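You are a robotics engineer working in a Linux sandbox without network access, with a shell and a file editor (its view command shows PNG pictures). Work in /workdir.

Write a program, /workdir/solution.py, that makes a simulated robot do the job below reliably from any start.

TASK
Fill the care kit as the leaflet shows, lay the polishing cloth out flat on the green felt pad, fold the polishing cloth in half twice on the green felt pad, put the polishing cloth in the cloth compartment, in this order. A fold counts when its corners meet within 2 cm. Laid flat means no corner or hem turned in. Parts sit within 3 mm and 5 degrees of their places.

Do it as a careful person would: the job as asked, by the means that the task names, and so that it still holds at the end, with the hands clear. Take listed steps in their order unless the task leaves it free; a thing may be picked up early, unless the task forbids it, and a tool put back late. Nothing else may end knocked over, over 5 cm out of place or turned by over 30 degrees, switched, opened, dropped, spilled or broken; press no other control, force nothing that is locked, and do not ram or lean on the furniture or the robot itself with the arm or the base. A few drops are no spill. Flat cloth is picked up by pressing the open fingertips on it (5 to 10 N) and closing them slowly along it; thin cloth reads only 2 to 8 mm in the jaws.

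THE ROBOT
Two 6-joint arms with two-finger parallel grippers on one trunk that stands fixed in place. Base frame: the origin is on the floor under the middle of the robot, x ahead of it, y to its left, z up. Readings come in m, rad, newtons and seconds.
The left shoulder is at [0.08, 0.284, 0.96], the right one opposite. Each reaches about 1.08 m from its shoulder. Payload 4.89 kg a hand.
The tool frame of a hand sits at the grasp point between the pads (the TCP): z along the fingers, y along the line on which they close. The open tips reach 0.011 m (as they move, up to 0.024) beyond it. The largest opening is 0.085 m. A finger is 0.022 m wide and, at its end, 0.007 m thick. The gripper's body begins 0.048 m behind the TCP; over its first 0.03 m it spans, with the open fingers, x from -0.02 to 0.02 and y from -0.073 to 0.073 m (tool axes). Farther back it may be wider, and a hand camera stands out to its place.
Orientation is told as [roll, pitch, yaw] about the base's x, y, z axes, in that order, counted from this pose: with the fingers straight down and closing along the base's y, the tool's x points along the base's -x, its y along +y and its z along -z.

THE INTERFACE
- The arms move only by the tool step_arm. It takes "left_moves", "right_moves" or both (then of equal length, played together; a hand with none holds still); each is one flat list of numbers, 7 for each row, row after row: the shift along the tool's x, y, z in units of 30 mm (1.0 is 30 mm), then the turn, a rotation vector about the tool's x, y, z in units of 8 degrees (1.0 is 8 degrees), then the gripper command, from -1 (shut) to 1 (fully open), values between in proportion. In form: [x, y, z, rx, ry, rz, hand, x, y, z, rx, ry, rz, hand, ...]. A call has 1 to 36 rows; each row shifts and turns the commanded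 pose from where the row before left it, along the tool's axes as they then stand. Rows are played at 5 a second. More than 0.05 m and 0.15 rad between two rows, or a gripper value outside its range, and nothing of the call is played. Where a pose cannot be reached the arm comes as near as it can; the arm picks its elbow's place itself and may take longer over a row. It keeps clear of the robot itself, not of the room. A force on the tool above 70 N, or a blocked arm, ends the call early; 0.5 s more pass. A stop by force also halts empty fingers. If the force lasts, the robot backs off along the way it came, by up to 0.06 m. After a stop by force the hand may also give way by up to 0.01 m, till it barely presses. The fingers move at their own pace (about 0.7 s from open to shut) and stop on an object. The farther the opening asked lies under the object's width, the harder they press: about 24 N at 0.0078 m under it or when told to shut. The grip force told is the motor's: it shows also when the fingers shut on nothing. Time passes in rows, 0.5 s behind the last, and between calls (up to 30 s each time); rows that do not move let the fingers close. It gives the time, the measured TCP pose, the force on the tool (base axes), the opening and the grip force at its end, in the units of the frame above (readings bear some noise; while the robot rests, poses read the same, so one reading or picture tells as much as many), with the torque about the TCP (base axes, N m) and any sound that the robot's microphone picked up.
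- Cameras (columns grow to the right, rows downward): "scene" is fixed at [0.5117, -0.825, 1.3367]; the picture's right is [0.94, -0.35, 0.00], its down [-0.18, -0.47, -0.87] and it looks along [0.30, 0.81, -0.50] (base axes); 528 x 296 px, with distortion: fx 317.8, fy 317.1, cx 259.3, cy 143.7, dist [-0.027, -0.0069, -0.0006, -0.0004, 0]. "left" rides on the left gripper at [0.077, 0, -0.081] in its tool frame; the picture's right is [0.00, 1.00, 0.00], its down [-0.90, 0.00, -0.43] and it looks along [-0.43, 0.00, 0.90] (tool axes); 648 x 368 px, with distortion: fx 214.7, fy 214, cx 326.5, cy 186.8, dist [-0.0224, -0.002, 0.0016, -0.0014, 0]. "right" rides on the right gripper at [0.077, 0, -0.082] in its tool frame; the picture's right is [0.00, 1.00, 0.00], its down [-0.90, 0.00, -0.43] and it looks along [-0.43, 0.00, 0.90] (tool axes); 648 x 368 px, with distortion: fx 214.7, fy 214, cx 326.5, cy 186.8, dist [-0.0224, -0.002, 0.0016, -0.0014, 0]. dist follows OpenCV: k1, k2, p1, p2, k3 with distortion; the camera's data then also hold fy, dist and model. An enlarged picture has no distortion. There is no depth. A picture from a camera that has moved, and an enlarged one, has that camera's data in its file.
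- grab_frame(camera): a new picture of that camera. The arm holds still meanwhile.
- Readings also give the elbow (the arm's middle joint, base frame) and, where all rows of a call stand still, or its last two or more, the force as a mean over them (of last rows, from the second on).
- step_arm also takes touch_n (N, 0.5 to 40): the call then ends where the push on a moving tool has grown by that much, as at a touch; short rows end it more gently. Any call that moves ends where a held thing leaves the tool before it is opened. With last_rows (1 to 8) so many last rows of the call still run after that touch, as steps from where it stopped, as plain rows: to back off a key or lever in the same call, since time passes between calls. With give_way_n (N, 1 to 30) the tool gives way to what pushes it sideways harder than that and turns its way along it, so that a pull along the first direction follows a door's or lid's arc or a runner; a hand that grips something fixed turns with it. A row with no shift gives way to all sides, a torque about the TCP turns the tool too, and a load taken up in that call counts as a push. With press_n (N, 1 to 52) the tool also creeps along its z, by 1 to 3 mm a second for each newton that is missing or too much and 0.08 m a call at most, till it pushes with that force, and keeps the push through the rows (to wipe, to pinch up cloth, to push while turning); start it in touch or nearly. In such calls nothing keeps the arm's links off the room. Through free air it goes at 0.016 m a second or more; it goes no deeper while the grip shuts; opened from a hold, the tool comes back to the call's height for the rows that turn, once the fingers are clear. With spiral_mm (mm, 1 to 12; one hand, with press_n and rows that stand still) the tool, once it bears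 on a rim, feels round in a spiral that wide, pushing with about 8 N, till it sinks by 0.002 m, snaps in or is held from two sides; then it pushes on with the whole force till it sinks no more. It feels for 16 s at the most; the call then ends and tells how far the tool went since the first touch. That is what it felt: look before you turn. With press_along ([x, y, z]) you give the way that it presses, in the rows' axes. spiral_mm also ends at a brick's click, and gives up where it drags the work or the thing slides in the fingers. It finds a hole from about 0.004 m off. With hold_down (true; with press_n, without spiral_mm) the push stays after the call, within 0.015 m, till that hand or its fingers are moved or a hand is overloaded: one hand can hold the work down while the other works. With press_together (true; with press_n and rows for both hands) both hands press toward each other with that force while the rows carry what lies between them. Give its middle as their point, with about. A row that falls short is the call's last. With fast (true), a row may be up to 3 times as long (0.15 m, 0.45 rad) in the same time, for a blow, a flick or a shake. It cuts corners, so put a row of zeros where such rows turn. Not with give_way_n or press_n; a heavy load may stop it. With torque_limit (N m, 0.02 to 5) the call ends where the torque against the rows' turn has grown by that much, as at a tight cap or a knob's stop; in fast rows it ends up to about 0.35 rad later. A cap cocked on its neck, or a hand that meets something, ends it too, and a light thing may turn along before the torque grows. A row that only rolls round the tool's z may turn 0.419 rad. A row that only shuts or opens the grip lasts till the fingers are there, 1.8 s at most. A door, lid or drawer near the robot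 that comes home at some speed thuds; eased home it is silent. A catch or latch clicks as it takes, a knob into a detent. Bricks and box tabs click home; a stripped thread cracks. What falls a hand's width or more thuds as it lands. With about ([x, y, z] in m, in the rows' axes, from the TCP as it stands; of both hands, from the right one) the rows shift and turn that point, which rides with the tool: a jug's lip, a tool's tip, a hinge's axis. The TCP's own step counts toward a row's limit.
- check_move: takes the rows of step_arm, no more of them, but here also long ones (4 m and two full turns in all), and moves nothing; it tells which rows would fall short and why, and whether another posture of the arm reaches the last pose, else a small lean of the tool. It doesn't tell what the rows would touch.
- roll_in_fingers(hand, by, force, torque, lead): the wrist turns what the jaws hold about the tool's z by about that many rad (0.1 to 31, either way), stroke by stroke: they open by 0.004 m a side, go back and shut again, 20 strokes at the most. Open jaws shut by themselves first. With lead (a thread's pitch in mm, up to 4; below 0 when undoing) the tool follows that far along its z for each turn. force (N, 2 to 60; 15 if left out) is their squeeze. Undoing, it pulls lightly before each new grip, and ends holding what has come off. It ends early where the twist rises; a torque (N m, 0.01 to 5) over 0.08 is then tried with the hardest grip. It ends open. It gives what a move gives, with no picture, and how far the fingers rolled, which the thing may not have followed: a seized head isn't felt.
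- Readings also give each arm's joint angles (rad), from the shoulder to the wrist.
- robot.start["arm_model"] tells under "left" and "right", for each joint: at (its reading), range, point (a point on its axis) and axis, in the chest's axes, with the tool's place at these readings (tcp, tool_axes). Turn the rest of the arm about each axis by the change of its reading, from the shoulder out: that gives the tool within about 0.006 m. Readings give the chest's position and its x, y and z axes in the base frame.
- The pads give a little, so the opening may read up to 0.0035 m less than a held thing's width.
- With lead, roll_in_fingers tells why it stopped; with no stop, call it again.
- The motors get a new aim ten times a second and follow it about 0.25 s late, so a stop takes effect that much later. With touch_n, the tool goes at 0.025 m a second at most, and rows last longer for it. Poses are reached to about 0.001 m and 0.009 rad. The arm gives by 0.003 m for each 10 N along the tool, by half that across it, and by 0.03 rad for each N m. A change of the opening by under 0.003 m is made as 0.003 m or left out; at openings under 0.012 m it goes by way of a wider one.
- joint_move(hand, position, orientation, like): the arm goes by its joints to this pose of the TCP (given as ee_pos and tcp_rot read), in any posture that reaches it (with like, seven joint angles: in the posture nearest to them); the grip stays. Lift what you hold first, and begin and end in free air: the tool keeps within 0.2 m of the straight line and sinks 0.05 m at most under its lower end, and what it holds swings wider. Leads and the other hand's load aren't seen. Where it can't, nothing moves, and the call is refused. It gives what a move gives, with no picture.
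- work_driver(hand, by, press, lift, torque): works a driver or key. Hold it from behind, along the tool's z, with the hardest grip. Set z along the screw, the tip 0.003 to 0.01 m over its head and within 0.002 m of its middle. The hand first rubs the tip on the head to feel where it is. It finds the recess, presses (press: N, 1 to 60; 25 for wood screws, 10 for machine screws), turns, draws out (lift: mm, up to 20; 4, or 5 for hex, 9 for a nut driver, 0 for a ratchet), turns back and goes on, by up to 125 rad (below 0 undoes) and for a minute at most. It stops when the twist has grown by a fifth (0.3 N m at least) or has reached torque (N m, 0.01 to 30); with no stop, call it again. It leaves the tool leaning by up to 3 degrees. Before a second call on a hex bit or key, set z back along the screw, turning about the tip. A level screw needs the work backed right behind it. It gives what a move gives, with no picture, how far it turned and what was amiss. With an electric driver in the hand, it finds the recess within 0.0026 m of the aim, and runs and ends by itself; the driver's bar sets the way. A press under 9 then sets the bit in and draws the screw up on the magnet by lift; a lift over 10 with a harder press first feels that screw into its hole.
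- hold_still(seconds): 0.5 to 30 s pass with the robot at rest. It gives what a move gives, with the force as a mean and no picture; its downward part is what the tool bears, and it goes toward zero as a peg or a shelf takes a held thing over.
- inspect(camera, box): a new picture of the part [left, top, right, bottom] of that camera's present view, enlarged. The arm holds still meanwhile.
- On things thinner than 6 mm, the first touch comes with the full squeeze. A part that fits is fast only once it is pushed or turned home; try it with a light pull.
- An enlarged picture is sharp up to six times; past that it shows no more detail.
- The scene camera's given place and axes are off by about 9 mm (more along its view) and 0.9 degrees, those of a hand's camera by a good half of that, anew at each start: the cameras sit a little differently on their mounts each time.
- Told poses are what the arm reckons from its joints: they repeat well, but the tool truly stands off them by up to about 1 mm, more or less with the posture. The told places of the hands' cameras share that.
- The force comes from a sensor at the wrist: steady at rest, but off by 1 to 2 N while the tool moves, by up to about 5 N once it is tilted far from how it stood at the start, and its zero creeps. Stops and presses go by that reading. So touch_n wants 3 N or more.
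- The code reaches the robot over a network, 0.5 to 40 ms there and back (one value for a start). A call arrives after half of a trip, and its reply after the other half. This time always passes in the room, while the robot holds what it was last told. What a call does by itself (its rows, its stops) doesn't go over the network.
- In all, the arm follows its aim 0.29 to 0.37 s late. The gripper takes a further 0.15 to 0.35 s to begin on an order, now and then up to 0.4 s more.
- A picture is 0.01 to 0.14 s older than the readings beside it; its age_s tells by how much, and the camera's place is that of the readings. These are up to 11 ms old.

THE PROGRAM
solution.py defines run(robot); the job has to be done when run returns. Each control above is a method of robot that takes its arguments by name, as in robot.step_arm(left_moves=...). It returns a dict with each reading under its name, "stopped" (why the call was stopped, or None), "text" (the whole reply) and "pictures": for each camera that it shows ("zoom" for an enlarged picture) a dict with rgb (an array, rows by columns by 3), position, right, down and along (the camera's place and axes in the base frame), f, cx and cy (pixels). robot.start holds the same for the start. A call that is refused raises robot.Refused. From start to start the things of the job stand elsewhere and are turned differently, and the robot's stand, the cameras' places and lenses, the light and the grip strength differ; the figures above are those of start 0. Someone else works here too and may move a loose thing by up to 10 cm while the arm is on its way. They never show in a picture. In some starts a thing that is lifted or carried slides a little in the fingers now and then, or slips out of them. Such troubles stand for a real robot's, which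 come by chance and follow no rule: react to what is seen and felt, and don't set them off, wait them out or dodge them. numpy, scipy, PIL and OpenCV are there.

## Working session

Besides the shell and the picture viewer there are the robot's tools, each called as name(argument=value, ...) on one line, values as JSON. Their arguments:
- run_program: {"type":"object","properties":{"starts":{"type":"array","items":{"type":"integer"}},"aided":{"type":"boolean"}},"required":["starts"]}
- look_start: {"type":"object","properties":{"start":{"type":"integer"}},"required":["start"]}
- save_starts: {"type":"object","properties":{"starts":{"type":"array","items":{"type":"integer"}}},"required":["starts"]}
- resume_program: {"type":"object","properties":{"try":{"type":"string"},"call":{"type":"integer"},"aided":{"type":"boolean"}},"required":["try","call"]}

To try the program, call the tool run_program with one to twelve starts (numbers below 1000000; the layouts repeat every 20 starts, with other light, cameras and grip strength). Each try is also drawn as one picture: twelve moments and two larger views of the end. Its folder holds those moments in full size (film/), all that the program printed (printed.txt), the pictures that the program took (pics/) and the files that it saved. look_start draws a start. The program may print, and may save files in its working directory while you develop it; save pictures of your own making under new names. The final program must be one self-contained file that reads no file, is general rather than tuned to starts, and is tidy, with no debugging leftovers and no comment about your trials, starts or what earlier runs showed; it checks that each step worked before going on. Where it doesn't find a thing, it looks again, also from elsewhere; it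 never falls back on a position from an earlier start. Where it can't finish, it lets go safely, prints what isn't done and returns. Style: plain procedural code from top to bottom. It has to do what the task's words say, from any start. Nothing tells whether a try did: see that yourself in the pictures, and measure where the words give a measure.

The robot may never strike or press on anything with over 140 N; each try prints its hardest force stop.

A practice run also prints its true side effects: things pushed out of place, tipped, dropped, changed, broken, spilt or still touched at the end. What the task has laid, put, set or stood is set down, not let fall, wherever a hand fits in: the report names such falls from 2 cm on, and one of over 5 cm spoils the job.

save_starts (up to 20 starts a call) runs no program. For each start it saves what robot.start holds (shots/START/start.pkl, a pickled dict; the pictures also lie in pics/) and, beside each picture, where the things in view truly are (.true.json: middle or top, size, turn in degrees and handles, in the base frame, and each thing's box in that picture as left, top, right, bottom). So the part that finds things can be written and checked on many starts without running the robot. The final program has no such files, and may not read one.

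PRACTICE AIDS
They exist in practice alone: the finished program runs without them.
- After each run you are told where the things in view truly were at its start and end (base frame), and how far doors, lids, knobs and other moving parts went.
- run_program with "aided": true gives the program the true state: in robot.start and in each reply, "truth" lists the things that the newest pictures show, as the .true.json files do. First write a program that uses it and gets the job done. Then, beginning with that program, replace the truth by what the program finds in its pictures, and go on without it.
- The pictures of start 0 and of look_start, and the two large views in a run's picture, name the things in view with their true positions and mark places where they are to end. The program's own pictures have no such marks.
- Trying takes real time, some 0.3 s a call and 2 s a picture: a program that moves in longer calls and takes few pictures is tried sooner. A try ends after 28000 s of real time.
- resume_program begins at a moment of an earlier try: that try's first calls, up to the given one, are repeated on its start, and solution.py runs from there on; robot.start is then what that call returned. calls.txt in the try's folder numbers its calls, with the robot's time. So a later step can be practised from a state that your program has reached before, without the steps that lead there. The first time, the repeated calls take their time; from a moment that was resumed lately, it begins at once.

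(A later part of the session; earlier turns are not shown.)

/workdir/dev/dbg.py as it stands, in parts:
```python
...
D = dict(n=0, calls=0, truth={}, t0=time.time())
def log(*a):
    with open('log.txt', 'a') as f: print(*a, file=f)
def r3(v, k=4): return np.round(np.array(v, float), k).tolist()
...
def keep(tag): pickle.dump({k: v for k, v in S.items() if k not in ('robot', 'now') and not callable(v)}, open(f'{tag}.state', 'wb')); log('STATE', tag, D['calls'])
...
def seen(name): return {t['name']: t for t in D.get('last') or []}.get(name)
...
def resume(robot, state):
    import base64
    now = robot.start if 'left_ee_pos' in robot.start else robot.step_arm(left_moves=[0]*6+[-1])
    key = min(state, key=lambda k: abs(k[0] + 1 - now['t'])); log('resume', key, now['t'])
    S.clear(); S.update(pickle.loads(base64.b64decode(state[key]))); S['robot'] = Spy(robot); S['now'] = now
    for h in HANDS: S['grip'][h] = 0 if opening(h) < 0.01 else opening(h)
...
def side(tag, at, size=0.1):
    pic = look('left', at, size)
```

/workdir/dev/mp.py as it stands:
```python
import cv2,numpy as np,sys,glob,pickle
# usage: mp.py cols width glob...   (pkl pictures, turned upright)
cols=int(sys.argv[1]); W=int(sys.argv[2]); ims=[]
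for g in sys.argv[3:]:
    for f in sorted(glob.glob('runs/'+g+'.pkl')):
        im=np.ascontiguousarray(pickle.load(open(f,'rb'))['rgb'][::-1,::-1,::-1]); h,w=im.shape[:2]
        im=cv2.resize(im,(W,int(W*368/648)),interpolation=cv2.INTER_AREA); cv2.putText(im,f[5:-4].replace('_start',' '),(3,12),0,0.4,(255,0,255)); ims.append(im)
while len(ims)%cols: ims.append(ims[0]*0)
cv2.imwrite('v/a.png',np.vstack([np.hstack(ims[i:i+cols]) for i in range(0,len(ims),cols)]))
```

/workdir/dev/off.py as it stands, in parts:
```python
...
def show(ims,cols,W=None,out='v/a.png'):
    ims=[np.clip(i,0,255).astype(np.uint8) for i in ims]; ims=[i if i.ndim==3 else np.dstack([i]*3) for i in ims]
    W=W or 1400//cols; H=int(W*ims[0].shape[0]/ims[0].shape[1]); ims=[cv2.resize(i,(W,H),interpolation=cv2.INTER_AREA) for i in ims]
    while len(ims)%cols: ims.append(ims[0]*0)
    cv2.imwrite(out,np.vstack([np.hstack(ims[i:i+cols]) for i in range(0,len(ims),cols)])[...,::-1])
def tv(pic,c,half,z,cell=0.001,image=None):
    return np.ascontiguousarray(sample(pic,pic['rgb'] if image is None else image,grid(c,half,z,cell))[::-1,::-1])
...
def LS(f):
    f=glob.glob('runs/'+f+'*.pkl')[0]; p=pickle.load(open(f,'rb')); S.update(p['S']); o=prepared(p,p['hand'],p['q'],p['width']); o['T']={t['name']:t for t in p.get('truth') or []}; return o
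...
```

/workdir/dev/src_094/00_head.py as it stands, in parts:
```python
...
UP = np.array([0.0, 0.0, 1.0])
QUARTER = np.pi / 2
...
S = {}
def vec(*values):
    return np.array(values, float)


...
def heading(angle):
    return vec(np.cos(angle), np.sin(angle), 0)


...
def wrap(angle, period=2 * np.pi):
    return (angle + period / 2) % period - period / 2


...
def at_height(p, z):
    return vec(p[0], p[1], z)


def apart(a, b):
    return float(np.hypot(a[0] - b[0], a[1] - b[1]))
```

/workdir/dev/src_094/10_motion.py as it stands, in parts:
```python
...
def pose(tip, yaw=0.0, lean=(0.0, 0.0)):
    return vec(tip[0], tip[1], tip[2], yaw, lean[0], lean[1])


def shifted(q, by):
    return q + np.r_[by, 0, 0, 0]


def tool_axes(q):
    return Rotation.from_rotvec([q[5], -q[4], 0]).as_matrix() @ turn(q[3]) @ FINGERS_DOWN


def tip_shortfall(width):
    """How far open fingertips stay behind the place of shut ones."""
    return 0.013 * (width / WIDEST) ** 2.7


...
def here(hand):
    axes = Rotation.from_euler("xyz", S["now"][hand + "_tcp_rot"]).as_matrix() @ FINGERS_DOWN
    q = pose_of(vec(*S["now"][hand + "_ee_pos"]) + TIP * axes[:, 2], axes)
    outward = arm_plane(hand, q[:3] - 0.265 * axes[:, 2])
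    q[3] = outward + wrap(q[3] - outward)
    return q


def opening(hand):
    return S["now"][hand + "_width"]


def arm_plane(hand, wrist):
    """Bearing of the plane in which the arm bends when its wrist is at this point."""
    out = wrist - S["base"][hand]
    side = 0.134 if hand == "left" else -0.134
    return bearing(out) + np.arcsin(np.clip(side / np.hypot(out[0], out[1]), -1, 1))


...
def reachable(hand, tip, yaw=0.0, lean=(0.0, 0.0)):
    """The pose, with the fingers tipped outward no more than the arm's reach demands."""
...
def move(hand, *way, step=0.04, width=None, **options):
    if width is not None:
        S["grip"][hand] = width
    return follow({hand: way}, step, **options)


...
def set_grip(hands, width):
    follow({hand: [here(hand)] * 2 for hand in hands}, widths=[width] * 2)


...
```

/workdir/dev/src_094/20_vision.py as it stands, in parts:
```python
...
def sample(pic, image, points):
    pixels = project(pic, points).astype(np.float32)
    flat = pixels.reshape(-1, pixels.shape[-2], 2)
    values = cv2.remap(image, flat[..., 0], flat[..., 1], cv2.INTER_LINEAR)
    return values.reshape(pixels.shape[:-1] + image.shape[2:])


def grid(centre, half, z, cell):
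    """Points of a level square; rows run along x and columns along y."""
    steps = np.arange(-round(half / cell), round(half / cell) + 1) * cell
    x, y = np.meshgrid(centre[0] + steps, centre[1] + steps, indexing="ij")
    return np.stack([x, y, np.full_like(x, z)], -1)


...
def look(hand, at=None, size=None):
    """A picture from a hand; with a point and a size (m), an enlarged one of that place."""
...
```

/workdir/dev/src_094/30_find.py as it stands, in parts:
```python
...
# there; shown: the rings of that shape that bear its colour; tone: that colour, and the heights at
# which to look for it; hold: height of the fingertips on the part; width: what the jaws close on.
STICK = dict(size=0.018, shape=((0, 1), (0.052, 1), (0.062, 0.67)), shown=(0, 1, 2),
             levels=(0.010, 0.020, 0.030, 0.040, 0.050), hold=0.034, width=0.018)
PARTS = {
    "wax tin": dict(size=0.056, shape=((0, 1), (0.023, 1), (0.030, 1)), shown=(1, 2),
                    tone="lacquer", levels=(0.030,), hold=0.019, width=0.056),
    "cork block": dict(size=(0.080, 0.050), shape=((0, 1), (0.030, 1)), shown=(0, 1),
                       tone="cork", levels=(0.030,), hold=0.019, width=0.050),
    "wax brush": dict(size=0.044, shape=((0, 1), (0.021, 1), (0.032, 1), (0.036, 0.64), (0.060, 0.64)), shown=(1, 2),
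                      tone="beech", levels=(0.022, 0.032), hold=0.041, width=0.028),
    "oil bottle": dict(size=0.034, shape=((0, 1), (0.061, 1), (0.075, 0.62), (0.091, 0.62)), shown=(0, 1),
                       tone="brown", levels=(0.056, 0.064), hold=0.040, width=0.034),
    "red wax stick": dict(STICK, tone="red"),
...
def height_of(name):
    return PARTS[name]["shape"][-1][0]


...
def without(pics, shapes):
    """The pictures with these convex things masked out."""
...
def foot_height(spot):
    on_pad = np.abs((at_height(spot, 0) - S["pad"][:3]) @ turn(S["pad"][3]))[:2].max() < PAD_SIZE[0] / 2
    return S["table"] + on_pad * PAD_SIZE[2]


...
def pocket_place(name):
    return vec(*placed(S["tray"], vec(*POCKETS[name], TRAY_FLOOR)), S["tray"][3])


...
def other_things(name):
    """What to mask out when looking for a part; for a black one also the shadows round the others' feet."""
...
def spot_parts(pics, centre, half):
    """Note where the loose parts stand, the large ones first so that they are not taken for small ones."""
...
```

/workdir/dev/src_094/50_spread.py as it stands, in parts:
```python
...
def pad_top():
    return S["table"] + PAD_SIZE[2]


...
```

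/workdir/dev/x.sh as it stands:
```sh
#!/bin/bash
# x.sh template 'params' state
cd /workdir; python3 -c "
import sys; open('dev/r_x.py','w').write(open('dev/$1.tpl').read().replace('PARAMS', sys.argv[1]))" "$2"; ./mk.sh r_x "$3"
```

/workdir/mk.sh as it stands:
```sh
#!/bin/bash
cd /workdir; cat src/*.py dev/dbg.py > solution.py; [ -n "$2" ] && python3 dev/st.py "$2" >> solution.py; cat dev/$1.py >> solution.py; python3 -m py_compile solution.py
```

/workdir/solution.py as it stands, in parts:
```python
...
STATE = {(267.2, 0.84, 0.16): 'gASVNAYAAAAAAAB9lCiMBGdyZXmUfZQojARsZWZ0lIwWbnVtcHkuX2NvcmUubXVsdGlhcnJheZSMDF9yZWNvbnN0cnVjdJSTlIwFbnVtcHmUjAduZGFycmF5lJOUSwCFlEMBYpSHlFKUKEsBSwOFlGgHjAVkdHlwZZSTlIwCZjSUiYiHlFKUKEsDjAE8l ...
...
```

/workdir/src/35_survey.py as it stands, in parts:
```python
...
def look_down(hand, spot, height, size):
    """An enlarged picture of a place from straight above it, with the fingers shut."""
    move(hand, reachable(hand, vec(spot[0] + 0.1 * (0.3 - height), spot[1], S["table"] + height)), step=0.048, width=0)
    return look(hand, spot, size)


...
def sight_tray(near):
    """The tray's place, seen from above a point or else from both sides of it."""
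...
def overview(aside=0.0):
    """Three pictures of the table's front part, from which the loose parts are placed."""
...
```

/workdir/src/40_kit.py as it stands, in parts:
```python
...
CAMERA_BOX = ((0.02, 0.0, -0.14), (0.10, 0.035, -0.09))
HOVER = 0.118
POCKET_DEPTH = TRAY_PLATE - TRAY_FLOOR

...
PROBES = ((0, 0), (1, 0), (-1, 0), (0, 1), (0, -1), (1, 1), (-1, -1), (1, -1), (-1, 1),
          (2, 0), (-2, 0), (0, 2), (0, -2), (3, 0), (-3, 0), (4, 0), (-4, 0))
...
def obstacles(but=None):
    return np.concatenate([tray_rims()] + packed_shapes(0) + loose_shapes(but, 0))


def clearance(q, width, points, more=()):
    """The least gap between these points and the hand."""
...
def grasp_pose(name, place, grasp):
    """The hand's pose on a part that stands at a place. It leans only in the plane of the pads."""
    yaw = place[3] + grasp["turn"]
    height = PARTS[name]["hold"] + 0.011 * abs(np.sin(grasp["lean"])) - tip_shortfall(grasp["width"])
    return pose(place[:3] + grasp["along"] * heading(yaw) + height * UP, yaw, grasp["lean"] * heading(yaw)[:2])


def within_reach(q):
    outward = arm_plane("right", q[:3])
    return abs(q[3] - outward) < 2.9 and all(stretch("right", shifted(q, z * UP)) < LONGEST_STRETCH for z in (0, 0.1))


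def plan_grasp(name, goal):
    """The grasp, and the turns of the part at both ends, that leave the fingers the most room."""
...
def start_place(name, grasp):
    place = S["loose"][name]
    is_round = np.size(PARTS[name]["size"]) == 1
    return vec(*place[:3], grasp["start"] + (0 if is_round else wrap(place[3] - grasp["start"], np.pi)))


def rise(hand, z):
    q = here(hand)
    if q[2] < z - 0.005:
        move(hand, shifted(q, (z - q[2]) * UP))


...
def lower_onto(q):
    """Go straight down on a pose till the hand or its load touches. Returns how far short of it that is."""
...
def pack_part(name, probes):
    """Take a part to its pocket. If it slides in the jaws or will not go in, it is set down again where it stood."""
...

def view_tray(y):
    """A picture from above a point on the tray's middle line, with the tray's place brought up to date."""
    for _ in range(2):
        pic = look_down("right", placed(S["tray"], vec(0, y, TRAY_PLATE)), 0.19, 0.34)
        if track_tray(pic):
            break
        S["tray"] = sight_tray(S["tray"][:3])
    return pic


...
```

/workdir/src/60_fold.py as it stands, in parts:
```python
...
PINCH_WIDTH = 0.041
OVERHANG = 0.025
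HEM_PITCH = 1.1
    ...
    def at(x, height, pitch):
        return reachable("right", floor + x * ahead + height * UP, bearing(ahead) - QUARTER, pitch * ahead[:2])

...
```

resume_program(try="095_start142", call=151, aided=true)

```text
start 142: the program ran to its end; ended at 380 s after 52 calls; force stops 0; side effects: none; picture: runs/099_start142/film.png
truly, at the start (base frame, m): cork block middle [0.752, -0.131, 0.755], turned -90.0 degrees; wax tin middle [0.757, -0.05, 0.756], turned -58.0 degrees; wax brush middle [0.75, -0.31, 0.77], turned 153.0 degrees; oil bottle middle [0.671, -0.068, 0.786], turned -131.0 degrees; yellow wax stick middle [0.691, -0.425, 0.771], turned 44.0 degrees; red wax stick middle [0.731, -0.386, 0.771], turned -48.0 degrees; black wax stick middle [0.677, -0.156, 0.771], turned 173.0 degrees; polishing cloth middle [0.911, 0.526, 0.759], its own corners [[0.82, 0.546, 0.746], [0.835, 0.468, 0.756], [0.999, 0.542, 0.741], [0.944, 0.636, 0.741]], 26% lying open; green felt pad top [0.845, 0.165, 0.743], turned -90.0 degrees; cloth compartment top [0.912, -0.15, 0.746], turned -90.0 degrees; care kit tray middle [0.912, -0.22, 0.757], turned -90.0 degrees
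truly, at the end (base frame, m): cork block middle [0.882, -0.288, 0.761], turned -90.0 degrees; wax tin middle [0.97, -0.29, 0.762], turned -78.0 degrees; wax brush middle [0.971, -0.354, 0.776], turned 153.0 degrees; oil bottle middle [0.916, -0.355, 0.792], turned -131.0 degrees; yellow wax stick middle [0.836, -0.332, 0.777], turned 44.0 degrees; red wax stick middle [0.835, -0.37, 0.777], turned -48.0 degrees; black wax stick middle [0.867, -0.351, 0.777], turned 174.0 degrees; polishing cloth middle [0.918, -0.146, 0.749], its own corners [[0.843, -0.077, 0.747], [0.845, -0.082, 0.751], [0.856, -0.075, 0.747], [0.846, -0.079, 0.747]], 27% lying open; green felt pad top [0.845, 0.165, 0.743], turned -90.0 degrees; cloth compartment top [0.912, -0.149, 0.746], turned -90.0 degrees; care kit tray middle [0.912, -0.219, 0.757], turned -90.0 degrees; leaflet middle [1.19, -0.171, 0.873], turned -100.0 degrees
= flat True draws None strokes None ((0.755, 0.98), [288, 289, 293, 294, 411, 412])
= pinch True [0.0019, 0.0019]
= strip True [0.268, 0.152] 0.972 (0.757, [[-2, 6, 6], [-3, 4, 6], [-290, -6, -22], 'max', 9])
= hem True [0.0019, 0.0019]
= packet True [0.148, 0.15] 0.975 (0.756, [[-1, 5, 1], [2, 2, -2], [-4, 0, 2], 'max', 7])
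= slid 0.015 [[-1, 5, 1], [1, 1, -2], [-4, 1, 2], 'max', 7]
= crease True 0.0031
= end True [[-2, 5, -4], [-10, -4, 0], [7, 2, -2], 'max', 14]
380 202
```

```bash
cd /workdir; grep -A1 "far_hem left\|look_down left" runs/099_start142/log.txt | grep cloth | cut -c1-130 | head -5; grep "fold_once/carry r" runs/099_start142/log.txt | cut -c1-90; grep -B3 -A6 "left the tool" runs/095_start130/log.txt | cut -c1-170;  grep -B3 -A3 "left the tool" runs/095_start121/log.txt | cut -c1-170; python3 dev/mp.py 3 520 '095_start130/01[3-5]*' '095_start121/03[1-3]*'
```

```text
   cloth ([[1.007, 0.293, 0.75], [0.989, 0.006, 0.755], [0.7, 0.018, 0.744], [0.714, 0.311, 0.744]], 0.755, 0.98) [288, 289, 293, 
   cloth ([[0.915, 0.184, 0.75], [0.916, 0.177, 0.744], [0.621, 0.175, 0.732], [0.621, 0.178, 0.737]], 0.768, 0.47) [6, 9, 294, 29
   cloth ([[0.909, 0.184, 0.75], [0.91, 0.178, 0.744], [0.617, 0.173, 0.726], [0.617, 0.176, 0.729]], 0.767, 0.48) [4, 9, 293, 293
   cloth ([[0.908, 0.184, 0.75], [0.91, 0.178, 0.744], [0.621, 0.173, 0.722], [0.618, 0.177, 0.728]], 0.757, 0.49) [8, 9, 289, 290
   cloth ([[0.907, 0.184, 0.75], [0.91, 0.178, 0.744], [0.795, 0.175, 0.869], [0.795, 0.179, 0.867]], 0.872, 0.29) [4, 9, 162, 164
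#8 t=284.9 fold_once/carry r q=[0.6886, 0.225, 0.9116, 0.0053, 0.112, 0.0056] F=[0.5, 0.5,
#9 t=290.1 fold_once/carry r q=[0.6877, 0.0578, 0.7534, 0.0064, 0.1031, -0.0113] F=[0.3, -
#10 t=291.6 fold_once/carry r q=[0.6402, 0.0528, 0.7526, 0.0244, 0.1033, -0.0094] F=[0.3, 
#12 t=293.3 fold_once/carry r q=[0.6348, 0.0528, 0.7537, 0.0334, 0.1033, -0.0085] F=[0.1, 
#27 t=39.6 pack_part/pick_part r q=[0.6469, -0.0947, 0.7548, -0.703, -0.0028, 0.0076] F=[0.2, 0.4, 0.5] w=0.0762  
#28 t=41.9 pick_part/set_grip r q=[0.6468, -0.0948, 0.7551, -0.703, -0.0028, 0.0076] F=[0.3, 0.3, 0.1] w=0.0557  
#29 t=43.2 carry_part/<genexpr> r q=[0.6467, -0.0951, 0.8066, -0.703, -0.0028, 0.0076] F=[0.1, 0.3, -0.4] w=0.0557  
#30 t=45.2 carry_part/<genexpr> r q=[0.7634, -0.1987, 0.8077, -0.7, -0.0021, -0.0009] F=[0.3, 0.9, -0.5] w=0.0 stopped in row 6 (right hand): the held thing left the tool
#31 t=47.0 pack_part/set_grip r q=[0.7632, -0.1987, 0.8076, -0.698, -0.0028, -0.0002] F=[0.4, 0.8, -0.4] w=0.0608  
#32 t=48.1 find_and_pack/rise r q=[0.7633, -0.1987, 0.8571, -0.698, -0.0028, -0.0002] F=[0.4, -0.1, -0.2] w=0.0608  
#33 t=50.0 find_and_pack/sight_tray r q=[0.7118, -0.2693, 0.9792, -0.002, -0.099, 0.0002] F=[0.1, 0.8, -0.2] w=0.0608  
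#34 PIC 013_sight_tray right
#35 t=51.9 find_and_pack/overview r q=[0.7112, -0.1897, 0.9596, -0.0027, -0.202, -0.0024] F=[-0.9, 0.1, 0.4] w=0.0  
#36 PIC 014_overview right
#107 t=168.6 pack_part/pick_part r q=[0.6737, -0.0934, 0.7737, -0.003, -0.005, 0.002] F=[0.1, 0.5, 0.0] w=0.0385  
#108 t=170.2 pick_part/set_grip r q=[0.6736, -0.0934, 0.7738, -0.003, -0.005, 0.002] F=[-0.1, 0.4, 0.1] w=0.0181  
#109 t=172.1 carry_part/<genexpr> r q=[0.6725, -0.0937, 0.8671, -0.003, -0.005, 0.002] F=[0.8, 0.3, -0.9] w=0.0181  
#110 t=173.8 carry_part/<genexpr> r q=[0.7767, -0.2027, 0.8686, -0.003, 0.003, 0.004] F=[0.0, -0.1, -0.5] w=0.0 stopped in row 6 (right hand): the held thing left the too
#111 t=175.2 pack_part/set_grip r q=[0.7767, -0.2027, 0.8684, -0.003, 0.003, 0.004] F=[0.2, -0.2, 0.1] w=0.0229  
#112 t=176.6 find_and_pack/sight_tray r q=[0.7627, -0.1675, 0.9806, -0.0022, -0.094, 0.0052] F=[0.4, 0.4, -0.4] w=0.0229  
#113 PIC 026_sight_tray right
```

View /workdir/v/a.png

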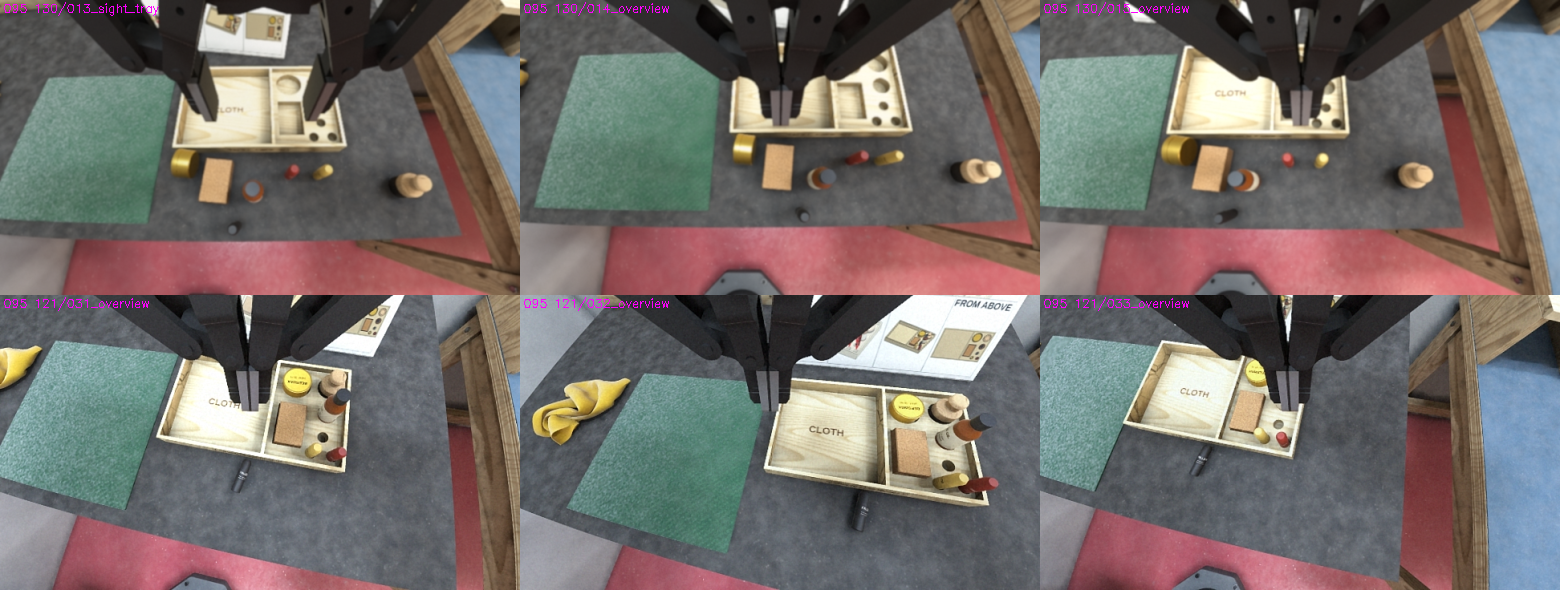

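```bash
cd /workdir; sed -i 's/^OVERHANG = 0.025/OVERHANG = 0.024/' src/60_fold.py
cat > dev/x16.tpl <<'E'

P = dict(ways={}); P.update(PARAMS)
def truth(n):
    t = D['truth'][n]; return t['centre'], t.get('yaw')
def knock(name, angle):
    p = S['loose'][name]; way = heading(np.radians(angle)); r = PARTS[name]['size'] / 2; h = height_of(name)
    yaw = wrap(np.radians(angle), np.pi)
    a = p[:3] - (r + 0.016) * way + (h - 0.006) * UP
    move('right', reachable('right', at_height(a, 0.87), yaw), reachable('right', a, yaw), width=0)
    move('right', reachable('right', a + (0.5 * h + 0.012) * way, yaw), step=0.012)
    rise('right', 0.87)
def lay(name, spot, yaw):
    g = plan_grasp(name, pocket_place(name)); g.update(start=0.0, lean=0.0)
    q = grasp_pose(name, start_place(name, g), g)
    move('right', shifted(q, 0.1 * UP), q, width=g['open']); set_grip(['right'], 0); rise('right', 0.87)
    move('right', pose(at_height(spot, 0.87), yaw), pose(at_height(spot, 0.85), yaw, -1.2 * heading(yaw)[:2]))
    move('right', shifted(here('right'), -0.1 * UP), step=0.005, touch_n=4)
    set_grip(['right'], g['open']); rise('right', 0.9); move('right', pose(here('right')[:3]))
def run(robot):
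    resume(robot, STATE); overview()
    for name, how in P['ways'].items():
        knock(name, how) if np.size(how) == 1 else lay(name, vec(how[0], how[1], 0), how[2])
    S['tray'] = sight_tray(S['tray'][:3]); keep('lying'); overview()
    for name in P['ways']:
        c, yaw = truth(name); print(name, c, yaw)
        look_down('right', vec(*c), 0.12, 0.16)
E
dev/x.sh x16 'dict(ways={"wax tin":(0.75,0.03,-1.2),"oil bottle":100,"wax brush":200,"red wax stick":-20,"yellow wax stick":-100,"black wax stick":-80})' 095_start142/survey.state
```

```text
(no output)
```

resume_program(try="095_start142", call=17, aided=true)

```text
start 142: the program ran to its end; ended at 108 s after 49 calls; force stops 0; side effects: none; picture: runs/100_start142/film.png
truly, at the start (base frame, m): cork block middle [0.752, -0.131, 0.755], turned -90.0 degrees; wax tin middle [0.757, -0.05, 0.756], turned -58.0 degrees; wax brush middle [0.75, -0.31, 0.77], turned 153.0 degrees; oil bottle middle [0.671, -0.068, 0.786], turned -131.0 degrees; yellow wax stick middle [0.691, -0.425, 0.771], turned 44.0 degrees; red wax stick middle [0.731, -0.386, 0.771], turned -48.0 degrees; black wax stick middle [0.677, -0.156, 0.771], turned 173.0 degrees; polishing cloth middle [0.911, 0.526, 0.759], its own corners [[0.82, 0.546, 0.746], [0.835, 0.468, 0.756], [0.999, 0.542, 0.741], [0.944, 0.636, 0.741]], 26% lying open; green felt pad top [0.845, 0.165, 0.743], turned -90.0 degrees; cloth compartment top [0.912, -0.15, 0.746], turned -90.0 degrees; care kit tray middle [0.912, -0.22, 0.757], turned -90.0 degrees
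truly, at the end (base frame, m): cork block middle [0.752, -0.131, 0.755], turned -90.0 degrees; wax tin middle [0.761, 0.014, 0.771], turned -157.0 degrees; wax brush middle [0.721, -0.32, 0.77], turned 153.0 degrees; oil bottle middle [0.657, -0.014, 0.757], turned -165.0 degrees; yellow wax stick middle [0.682, -0.465, 0.749], turned -12.0 degrees; red wax stick middle [0.77, -0.396, 0.749], turned -104.0 degrees; black wax stick middle [0.68, -0.196, 0.749], turned -175.0 degrees; polishing cloth middle [0.911, 0.526, 0.759], its own corners [[0.82, 0.546, 0.746], [0.835, 0.468, 0.756], [0.999, 0.542, 0.741], [0.944, 0.636, 0.741]], 26% lying open; green felt pad top [0.845, 0.165, 0.743], turned -90.0 degrees; cloth compartment top [0.913, -0.151, 0.746], turned -90.0 degrees; care kit tray middle [0.913, -0.221, 0.757], turned -90.0 degrees
wax tin [0.761, 0.014, 0.771] -157.0
oil bottle [0.657, -0.014, 0.757] -165.0
wax brush [0.721, -0.32, 0.77] 153.0
red wax stick [0.77, -0.396, 0.749] -104.0
yellow wax stick [0.682, -0.465, 0.749] -12.0
black wax stick [0.68, -0.196, 0.749] -175.0
```

```bash
cd /workdir; python3 dev/mp.py 3 520 '100_start142/00[5-9]*' '100_start142/01*'
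```

```text
(no output)
```

View /workdir/v/a.png

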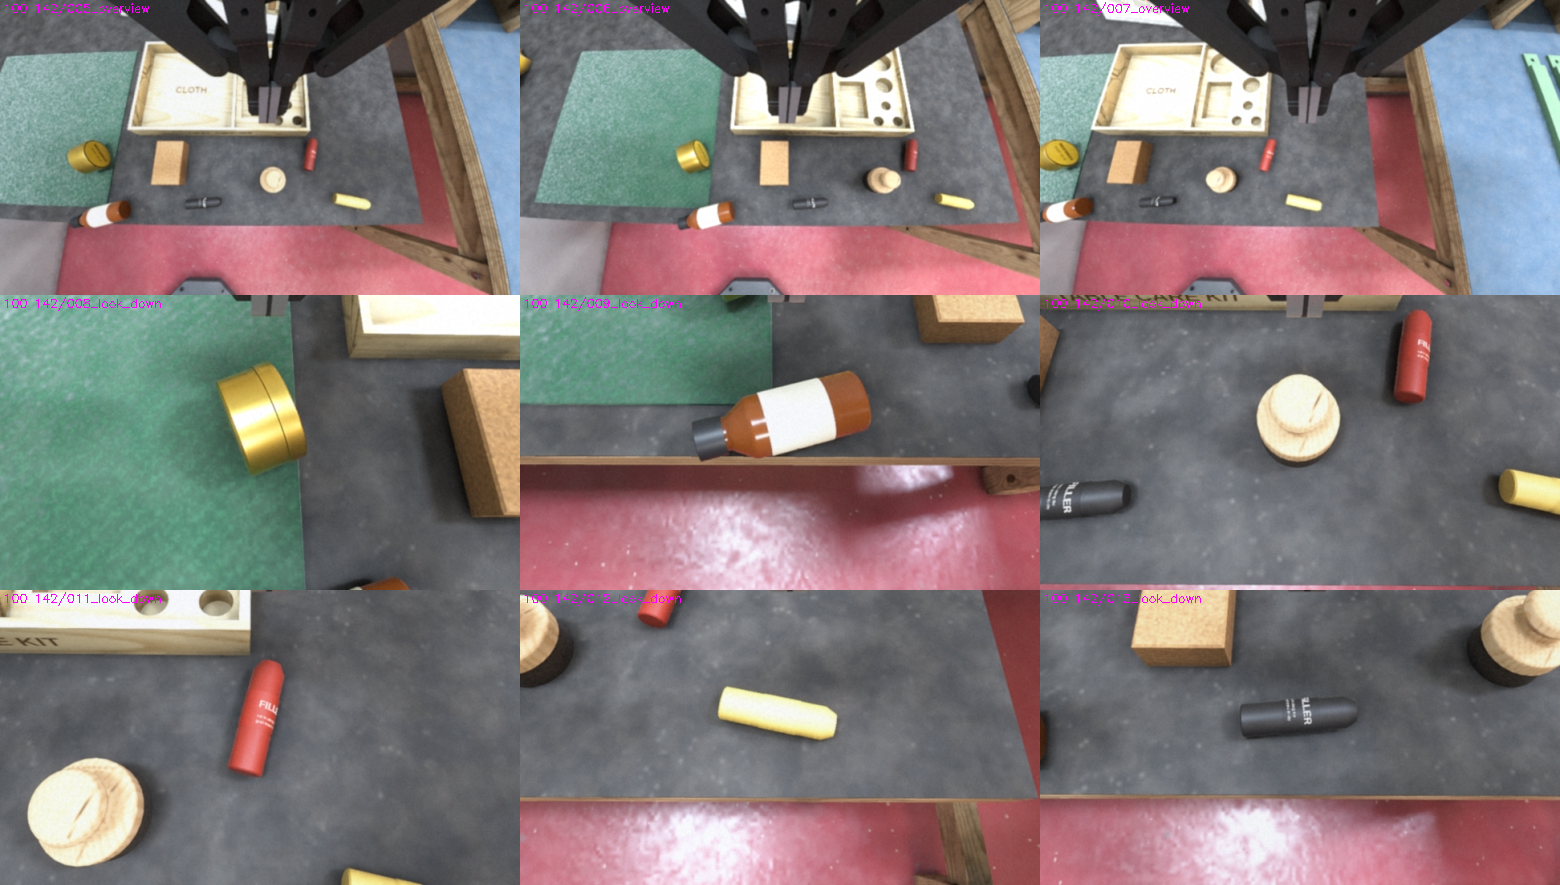

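```bash
cd /workdir; cat > /tmp/a.py <<'E'
exec(open('dev/off.py').read())
ims=[]
for f,c in (('100_start142/005',(0.68,-0.196)),('100_start142/006',(0.68,-0.196)),('100_start142/007',(0.68,-0.196)),('100_start142/013',(0.68,-0.196)),('095_start121/027',(0.774,-0.164)),('095_start121/028',(0.774,-0.164)),('095_start121/029',(0.774,-0.164)),('095_start121/031',(0.774,-0.164))):
    p=LS(f); c=vec(*c,0)
    b=tv(p,c,0.06,0.749,0.0005,p['tones'][...,2]); g=tv(p,c,0.06,0.749,0.0005,p['tones'][...,1])
    ims+=[tv(p,c,0.06,0.749,0.0005), (b+1)*170]
    print(f,np.percentile(b[110:130,110:130],[10,50,90]),np.percentile(b,[5,25,50,90]), np.median(g[110:130,110:130]))
show(ims,8,190)
E
python3 /tmp/a.py
```

```text
100_start142/005 [-0.0819  0.1912  0.4755] [-0.2261 -0.0172  0.0566  0.6973] -0.00620473
100_start142/006 [-0.1298  0.141   0.2683] [-0.2199 -0.0805  0.0371  0.7683] -0.01603099
100_start142/007 [-0.2322  0.0411  0.264 ] [-0.365  -0.159  -0.083   0.5327] 0.0030167853
100_start142/013 [-0.1611  0.1762  0.571 ] [-0.3009 -0.1358 -0.0002  0.583 ] -0.014876781
095_start121/027 [-0.8357 -0.3469  0.0155] [-0.7767 -0.3564 -0.1874  0.5473] -0.01063916
095_start121/028 [-0.1191  0.1364  0.273 ] [-0.3327 -0.0582  0.0393  0.7877] -0.009651266
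095_start121/029 [-0.2354 -0.0501  0.1155] [-0.6068 -0.1926 -0.1045  0.7472] 0.0032588728
095_start121/031 [-0.2079  0.1528  0.4008] [-0.325  -0.0692  0.0296  0.8301] -0.014247805
```

View /workdir/v/a.png

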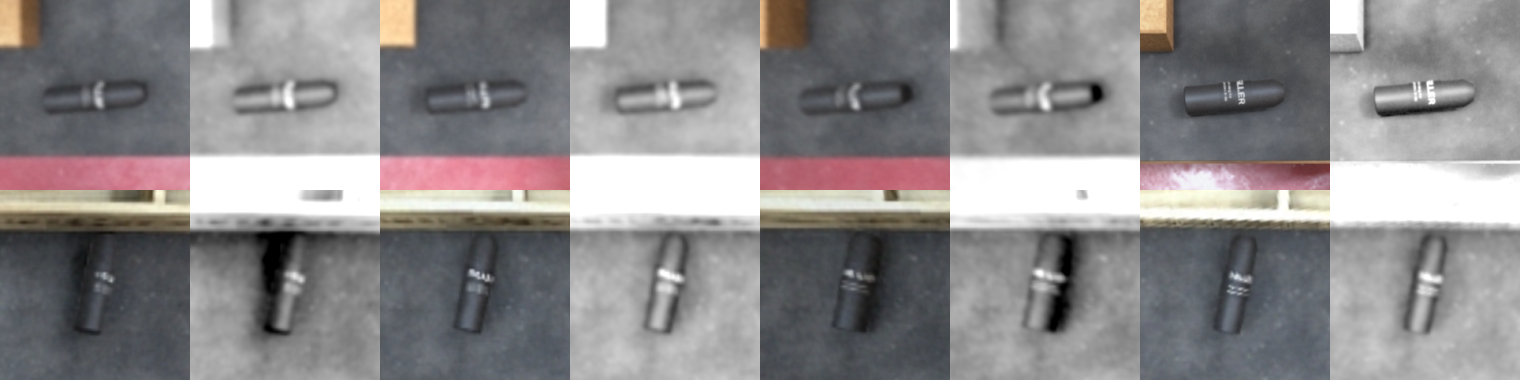

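```bash
cd /workdir; python3 - <<'E'
s=open('src/30_find.py').read()
s=s.replace('''# which to look for it; hold: height of the fingertips on the part; width: what the jaws close on.''','''# which to look for it; hold: height of the fingertips on the part; width: what the jaws close on;
# waist: where along its height it is taken if it lies on its side.''')
s=s.replace('hold=0.034, width=0.018)','hold=0.034, width=0.018, waist=0.031)').replace('hold=0.019, width=0.056)','hold=0.019, width=0.056, waist=0.018)')
s=s.replace('hold=0.041, width=0.028)','hold=0.041, width=0.028, waist=0.024)').replace('hold=0.040, width=0.034)','hold=0.040, width=0.034, waist=0.035)')
s=s.rstrip('\n')+'''


def edge_map(pic, centre, half, z, cell):
    """A picture's edges at a height, as complex numbers: their strength, from 0 to 1, and twice their direction."""
    cells = grid(centre, half, z, cell)
    plan = np.log(sample(pic, pic["balanced"], cells) + 0.05)
    along_x, along_y = (ndimage.gaussian_filter(plan, (1, 1, 0), order) for order in ((1, 0, 0), (0, 1, 0)))
    edges = ((along_x + 1j * along_y) ** 2).mean(-1)
    return edges / (np.abs(edges) + 0.04 ** 2) * (sample(pic, pic["free"], cells) > 0.99)


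def lying_lines(name):
    """A lying part from above, as complex numbers: the points and normals of its two flanks and of its rings."""
    heights, shares = np.transpose(PARTS[name]["shape"])
    radii, ahead = shares * PARTS[name]["size"] / 2, np.arange(0, heights[-1], 0.0005)
    flank = ahead - heights[-1] / 2 + 1j * np.interp(ahead, heights, radii)
    rings = np.concatenate([z - heights[-1] / 2 + 1j * np.arange(-r, r, 0.0005) for z, r in zip(heights, radii)])
    return [(line, 1j * np.gradient(line)) for line in (flank, flank.conj())] + [(rings, np.ones(len(rings)))]


def match_lying(pics, name, centre, half, cell):
    """The best place for a part that lies on its side, with the yaw toward its top, and how well it shows there."""
    reach = int(height_of(name) / cell)
    z = foot_height(centre) + PARTS[name]["size"] / 2
    edges = np.mean([edge_map(pic, centre, half, z, cell) for pic in pics], 0)
    cells = grid(centre, half, z, cell)
    allowed = (cells[..., 0] > S["edge"]) & (cells[..., 0] < S["tray"][0] + 0.1) & (cells[..., 1] > S["end"])
    best = (-1.0, None)
    for yaw in np.radians(range(0, 360, 6)):
        shown = []
        for points, normals in lying_lines(name):
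            kernel = np.zeros((2 * reach + 1,) * 2, complex)
            index = np.round(points * np.exp(1j * yaw) / cell)
            np.add.at(kernel, (index.real.astype(int) + reach, index.imag.astype(int) + reach),
                      np.exp(2j * (np.angle(normals) + yaw)) / len(points))
            shown.append(sum(cv2.filter2D(part(edges), -1, part(kernel)) for part in (np.real, np.imag)))
        score = allowed * (np.min(shown, 0) + np.mean(shown, 0)) / 2
        if score.max() > best[0]:
            spot = cells[np.unravel_index(score.argmax(), score.shape)]
            best = (score.max(), vec(*spot[:2], foot_height(spot), yaw))
    return best
'''
open('src/30_find.py','w').write(s+'\n\n')
E
cat > /tmp/a.py <<'E'
exec(open('dev/off.py').read())
import time
def ov(fs,names):
    pics=[LS(f) for f in fs]; T={}
    for p in pics: T.update(p['T'])
    tray=S['tray'][:3]; spot_parts(pics,tray+(-0.08,-0.05,0),0.45); print('upright',{n:round(apart(p,T[n]['centre'])*1000) for n,p in S['loose'].items()})
    for n in names:
        t=time.time(); sc,pl=match_lying(without(pics,other_things(n)),n,tray+(-0.08,-0.05,0),0.45,0.002)
        print(n,round(sc,2),np.round((pl[:2]-T[n]['centre'][:2])*1000),round(np.degrees(pl[3])),T[n]['centre'][2],round(time.time()-t,1))
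R=[n for n in PARTS if n!='cork block']
ov(['100_start142/005','100_start142/006','100_start142/007'],R)
ov(['095_start121/027','095_start121/028','095_start121/029'],['black wax stick'])
ov(['095_start130/014','095_start130/015','095_start130/016'],R)
for k,n in zip(range(8,14),("wax tin","oil bottle","wax brush","red wax stick","yellow wax stick","black wax stick")):
    p=LS(f'100_start142/{k:03d}'); c=vec(*p['T'][n]['centre']); sc,pl=match_lying([p],n,c,0.07,0.001); print('close',n,round(sc,2),np.round((pl[:2]-c[:2])*1000),round(np.degrees(pl[3])))
E
python3 /tmp/a.py
```

```text
upright {'cork block': 4, 'wax tin': 19, 'wax brush': 2, 'oil bottle': 64}Traceback (most recent call last):
  File "/tmp/a.py", line 11, in <module>
    ov(['100_start142/005','100_start142/006','100_start142/007'],R)
    ~~^^^^^^^^^^^^^^^^^^^^^^^^^^^^^^^^^^^^^^^^^^^^^^^^^^^^^^^^^^^^^^
  File "/tmp/a.py", line 8, in ov
    t=time.time(); sc,pl=match_lying(without(pics,other_things(n)),n,tray+(-0.08,-0.05,0),0.45,0.002)
                         ~~~~~~~~~~~^^^^^^^^^^^^^^^^^^^^^^^^^^^^^^^^^^^^^^^^^^^^^^^^^^^^^^^^^^^^^^^^^
  File "/workdir/src/30_find.py", line 255, in match_lying
    np.add.at(kernel, (index.real.astype(int) + reach, index.imag.astype(int) + reach),
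    ~~~~~~~~~^^^^^^^^^^^^^^^^^^^^^^^^^^^^^^^^^^^^^^^^^^^^^^^^^^^^^^^^^^^^^^^^^^^^^^^^^^
              np.exp(2j * (np.angle(normals) + yaw)) / len(points))
              ^^^^^^^^^^^^^^^^^^^^^^^^^^^^^^^^^^^^^^^^^^^^^^^^^^^^^
IndexError: index 31 is out of bounds for axis 1 with size 31
```

```bash
cd /workdir; sed -i 's|    reach = int(height_of(name) / cell)|    reach = int(np.hypot(height_of(name), PARTS[name]["size"]) / 2 / cell) + 2|' src/30_find.py; python3 /tmp/a.py
```

```text
upright {'cork block': 4, 'wax tin': 19, 'wax brush': 2, 'oil bottle': 64}
wax tin 0.32 [ 4. -9.] 306 0.771 4.2
wax brush 0.23 [ 0. 15.] 84 0.77 4.2
oil bottle 0.31 [  4. -23.] 288 0.757 2.9
red wax stick 0.34 [-89. -71.] 258 0.749 4.2
yellow wax stick 0.34 [-1. -2.] 258 0.749 4.1
black wax stick 0.34 [   1. -271.] 258 0.749 4.0
upright {}
black wax stick 0.24 [-19.   8.] 156 0.749 3.9
upright {'cork block': 1, 'wax tin': 25, 'wax brush': 1, 'oil bottle': 1, 'red wax stick': 1, 'yellow wax stick': 0, 'black wax stick': 1}
wax tin 0.24 [-7. 17.] 174 0.768 3.8
wax brush 0.33 [-0. 17.] 90 0.77 3.8
oil bottle 0.23 [-1. 11.] 282 0.786 2.7
red wax stick 0.2 [-0.  9.] 282 0.771 3.8
yellow wax stick 0.15 [  6. -18.] 102 0.771 3.9
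black wax stick 0.26 [-3. 16.] 102 0.771 4.0
close wax tin 0.44 [-3.  6.] 108
close oil bottle 0.39 [ 10. -36.] 288
close wax brush 0.27 [-18.  -7.] 198
close red wax stick 0.37 [1. 0.] 348
close yellow wax stick 0.49 [0. 1.] 258
close black wax stick 0.32 [34. 70.] 90
```

```bash
cd /workdir; cat > /tmp/b.py <<'E'
exec(open('dev/off.py').read())
ims=[];ims2=[]
for k,n,yaw in zip(range(8,14),("wax tin","oil bottle","wax brush","red wax stick","yellow wax stick","black wax stick"),(290,105,0,348,258,276)):
    if n=='wax brush': continue
    p=LS(f'100_start142/{k:03d}'); c=vec(*p['T'][n]['centre'])
    e=edge_map(p,c,0.06,c[2],0.001); im=tv(p,c,0.06,c[2],0.0004).copy()
    for pts,_ in lying_lines(n):
        w=pts*np.exp(1j*np.radians(yaw))
        for q in w[::4]: cv2.circle(im,(int(round(150-q.imag/0.0004)),int(round(150-q.real/0.0004))),0,(255,0,255),-1)
    ims.append(im); ims2.append(np.abs(e)[::-1,::-1]*255)
show(ims+ims2,5,300)
E
python3 /tmp/b.py
```

```text
(no output)
```

View /workdir/v/a.png

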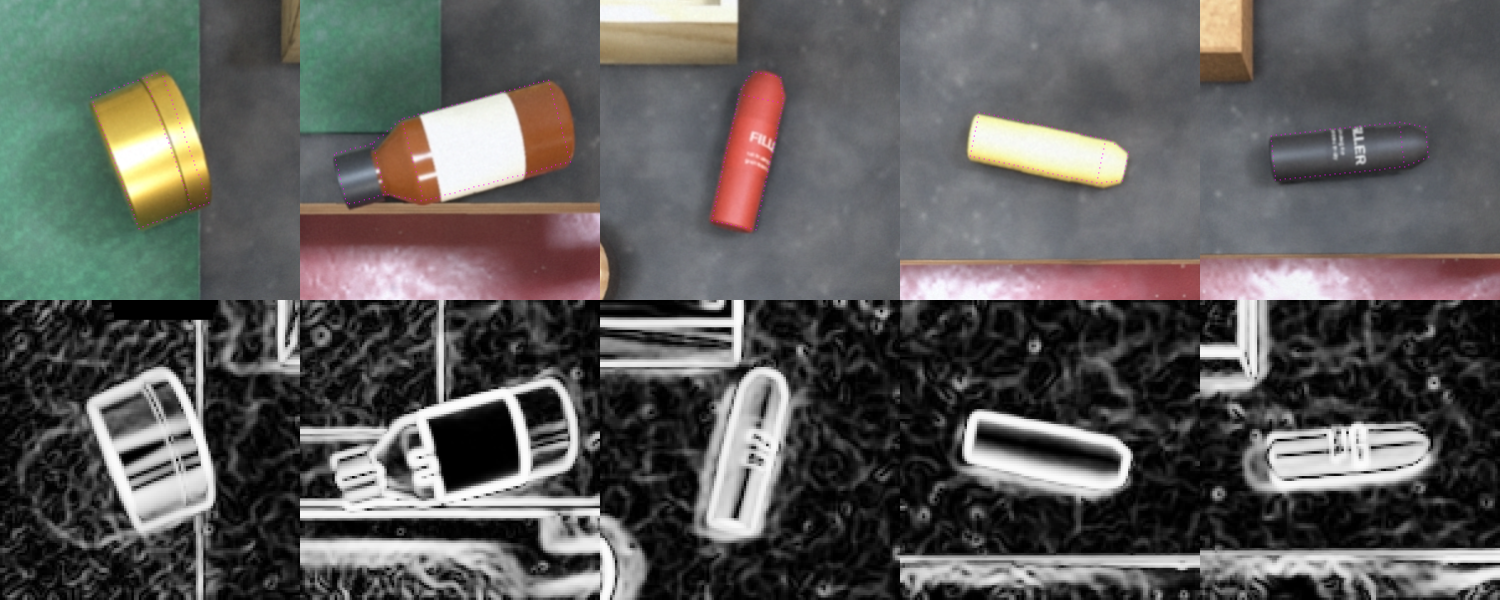

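```bash
cd /workdir; python3 - <<'E'
s=open('src/40_kit.py').read()
s=s.replace('''HOVER = 0.118
''','''WRIST_BOX = ((-0.04, 0.0, -0.25), (0.04, 0.04, -0.10))
HOVER = 0.118
''')
a=s.index('def view_tray')
s=s[:a]+'''def lying_grasp(name, place, width):
    """The hand's pose on a lying part, with its camera toward the part's top, and the pose that stands the part up."""
    part, near = PARTS[name], obstacles(but=name)
    waist = place[:3] + (part["waist"] - height_of(name) / 2) * heading(place[3]) + part["size"] / 2 * UP
    outward = arm_plane("right", waist)
    yaw = outward + np.clip(wrap(place[3] + np.pi - outward), -2.85, 2.85)
    options = []
    for slant in np.arange(-0.2, 0.55, 0.05):
        room = (part["size"] / 2 - 0.002 - 0.011 * abs(np.sin(slant))) / np.cos(slant)
        q = pose(waist, yaw, slant * heading(yaw)[:2])
        end = pose(standing_place()[:3] + part["waist"] * UP, 0.6 - np.pi, (QUARTER - slant) * heading(0.6)[:2])
        q, end = (advanced(p, min(0.008 + tip_shortfall(part["size"]), room)) for p in (q, end))
        if within_reach(q):
            options.append((min(clearance(q, width, near, [WRIST_BOX]), 0.004) + 0.004 * slant, q, end))
    return max(options, key=lambda option: option[0])[1:] if options else None


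def standing_place():
    return vec(S["edge"] + 0.065, S["pad"][1] - 0.11, pad_top(), 0)


def stand_up(name, place):
    """Take a part that lies on its side and set it upright on the pad. Returns whether that was done."""
    size = PARTS[name]["size"]
    poses = lying_grasp(name, place, size + 0.016)
    if poses is None:
        return False
    q, end = poses
    high = S["table"] + 0.14
    move("right", at_level(advanced(q, -0.07), high), advanced(q, -0.07), width=size + 0.016)
    move("right", q, step=0.005, touch_n=5)
    held = here("right")[2] < q[2] + 0.004
    if held:
        set_grip(["right"], 0)
        way = at_level(q, high), pose(at_height(end, high), end[3], -q[4:] @ heading(q[3])[:2] * heading(0.6)[:2]), shifted(end, 0.035 * UP)
        held = abs(opening("right") - size) < 0.005 and move("right", *way, step=0.03)
    if held:
        lower_onto(end)
    set_grip(["right"], size + 0.016)
    clear = advanced(here("right"), -0.05)
    move("right", clear, at_level(clear, high), pose(at_height(clear, high)))
    return held


'''+s[a:]
open('src/40_kit.py','w').write(s)
s=open('src/10_motion.py').read()
s=s.replace('''def tip_shortfall''','''def at_level(q, z):
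    return shifted(q, (z - q[2]) * UP)


def advanced(q, by):
    return shifted(q, by * tool_axes(q)[:, 2])


def tip_shortfall''',1)
open('src/10_motion.py','w').write(s)
E
cat > dev/x17.tpl <<'E'

P = dict(ways={}); P.update(PARAMS)
def run(robot):
    resume(robot, STATE); overview(); S['loose'] = {n: p for n, p in S['loose'].items() if n not in P['ways']}
    for name, yaw in P['ways'].items():
        c = vec(*D['truth'][name]['centre'])
        move('right', reachable('right', at_height(c, 0.88) + (0.077, 0, 0)), width=0); look('right', c, 0.16)
        ok = stand_up(name, vec(c[0], c[1], foot_height(c), np.radians(yaw)))
        look_down('right', standing_place()[:3], 0.12, 0.16); print(name, ok, seen(name) and seen(name)['centre'], r3(standing_place()), round(S['now']['t']))
        S['loose'][name] = standing_place(); print(pack_part(name, PROBES)); rise('right', S['table'] + HOVER)
    for l in open('log.txt'):
        if 'reach' in l or 'stopped' in l and 'as was asked' not in l: print(l[:330])
E
grep STATE runs/100_start142/log.txt; dev/x.sh x17 'dict(ways={"wax tin":290,"oil bottle":105,"red wax stick":348,"yellow wax stick":258,"black wax stick":276})' 100_start142/lying.state; tail -5 runs/100_start142/calls.txt | cut -c1-100;  grep -n "" runs/100_start142/calls.txt | sed -n 44,50p | cut -c1-80
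```

```text
STATE lying 31
62 104.7 s inspect
63 105.9 s step_arm
64 105.9 s inspect
65 107.8 s step_arm
66 107.8 s inspect
44:44 84.2 s step_arm
45:45 85.5 s step_arm
46:46 86.5 s step_arm
47:47 89.3 s step_arm
48:48 89.3 s grab_frame
49:49 90.6 s step_arm
50:50 90.6 s grab_frame
```

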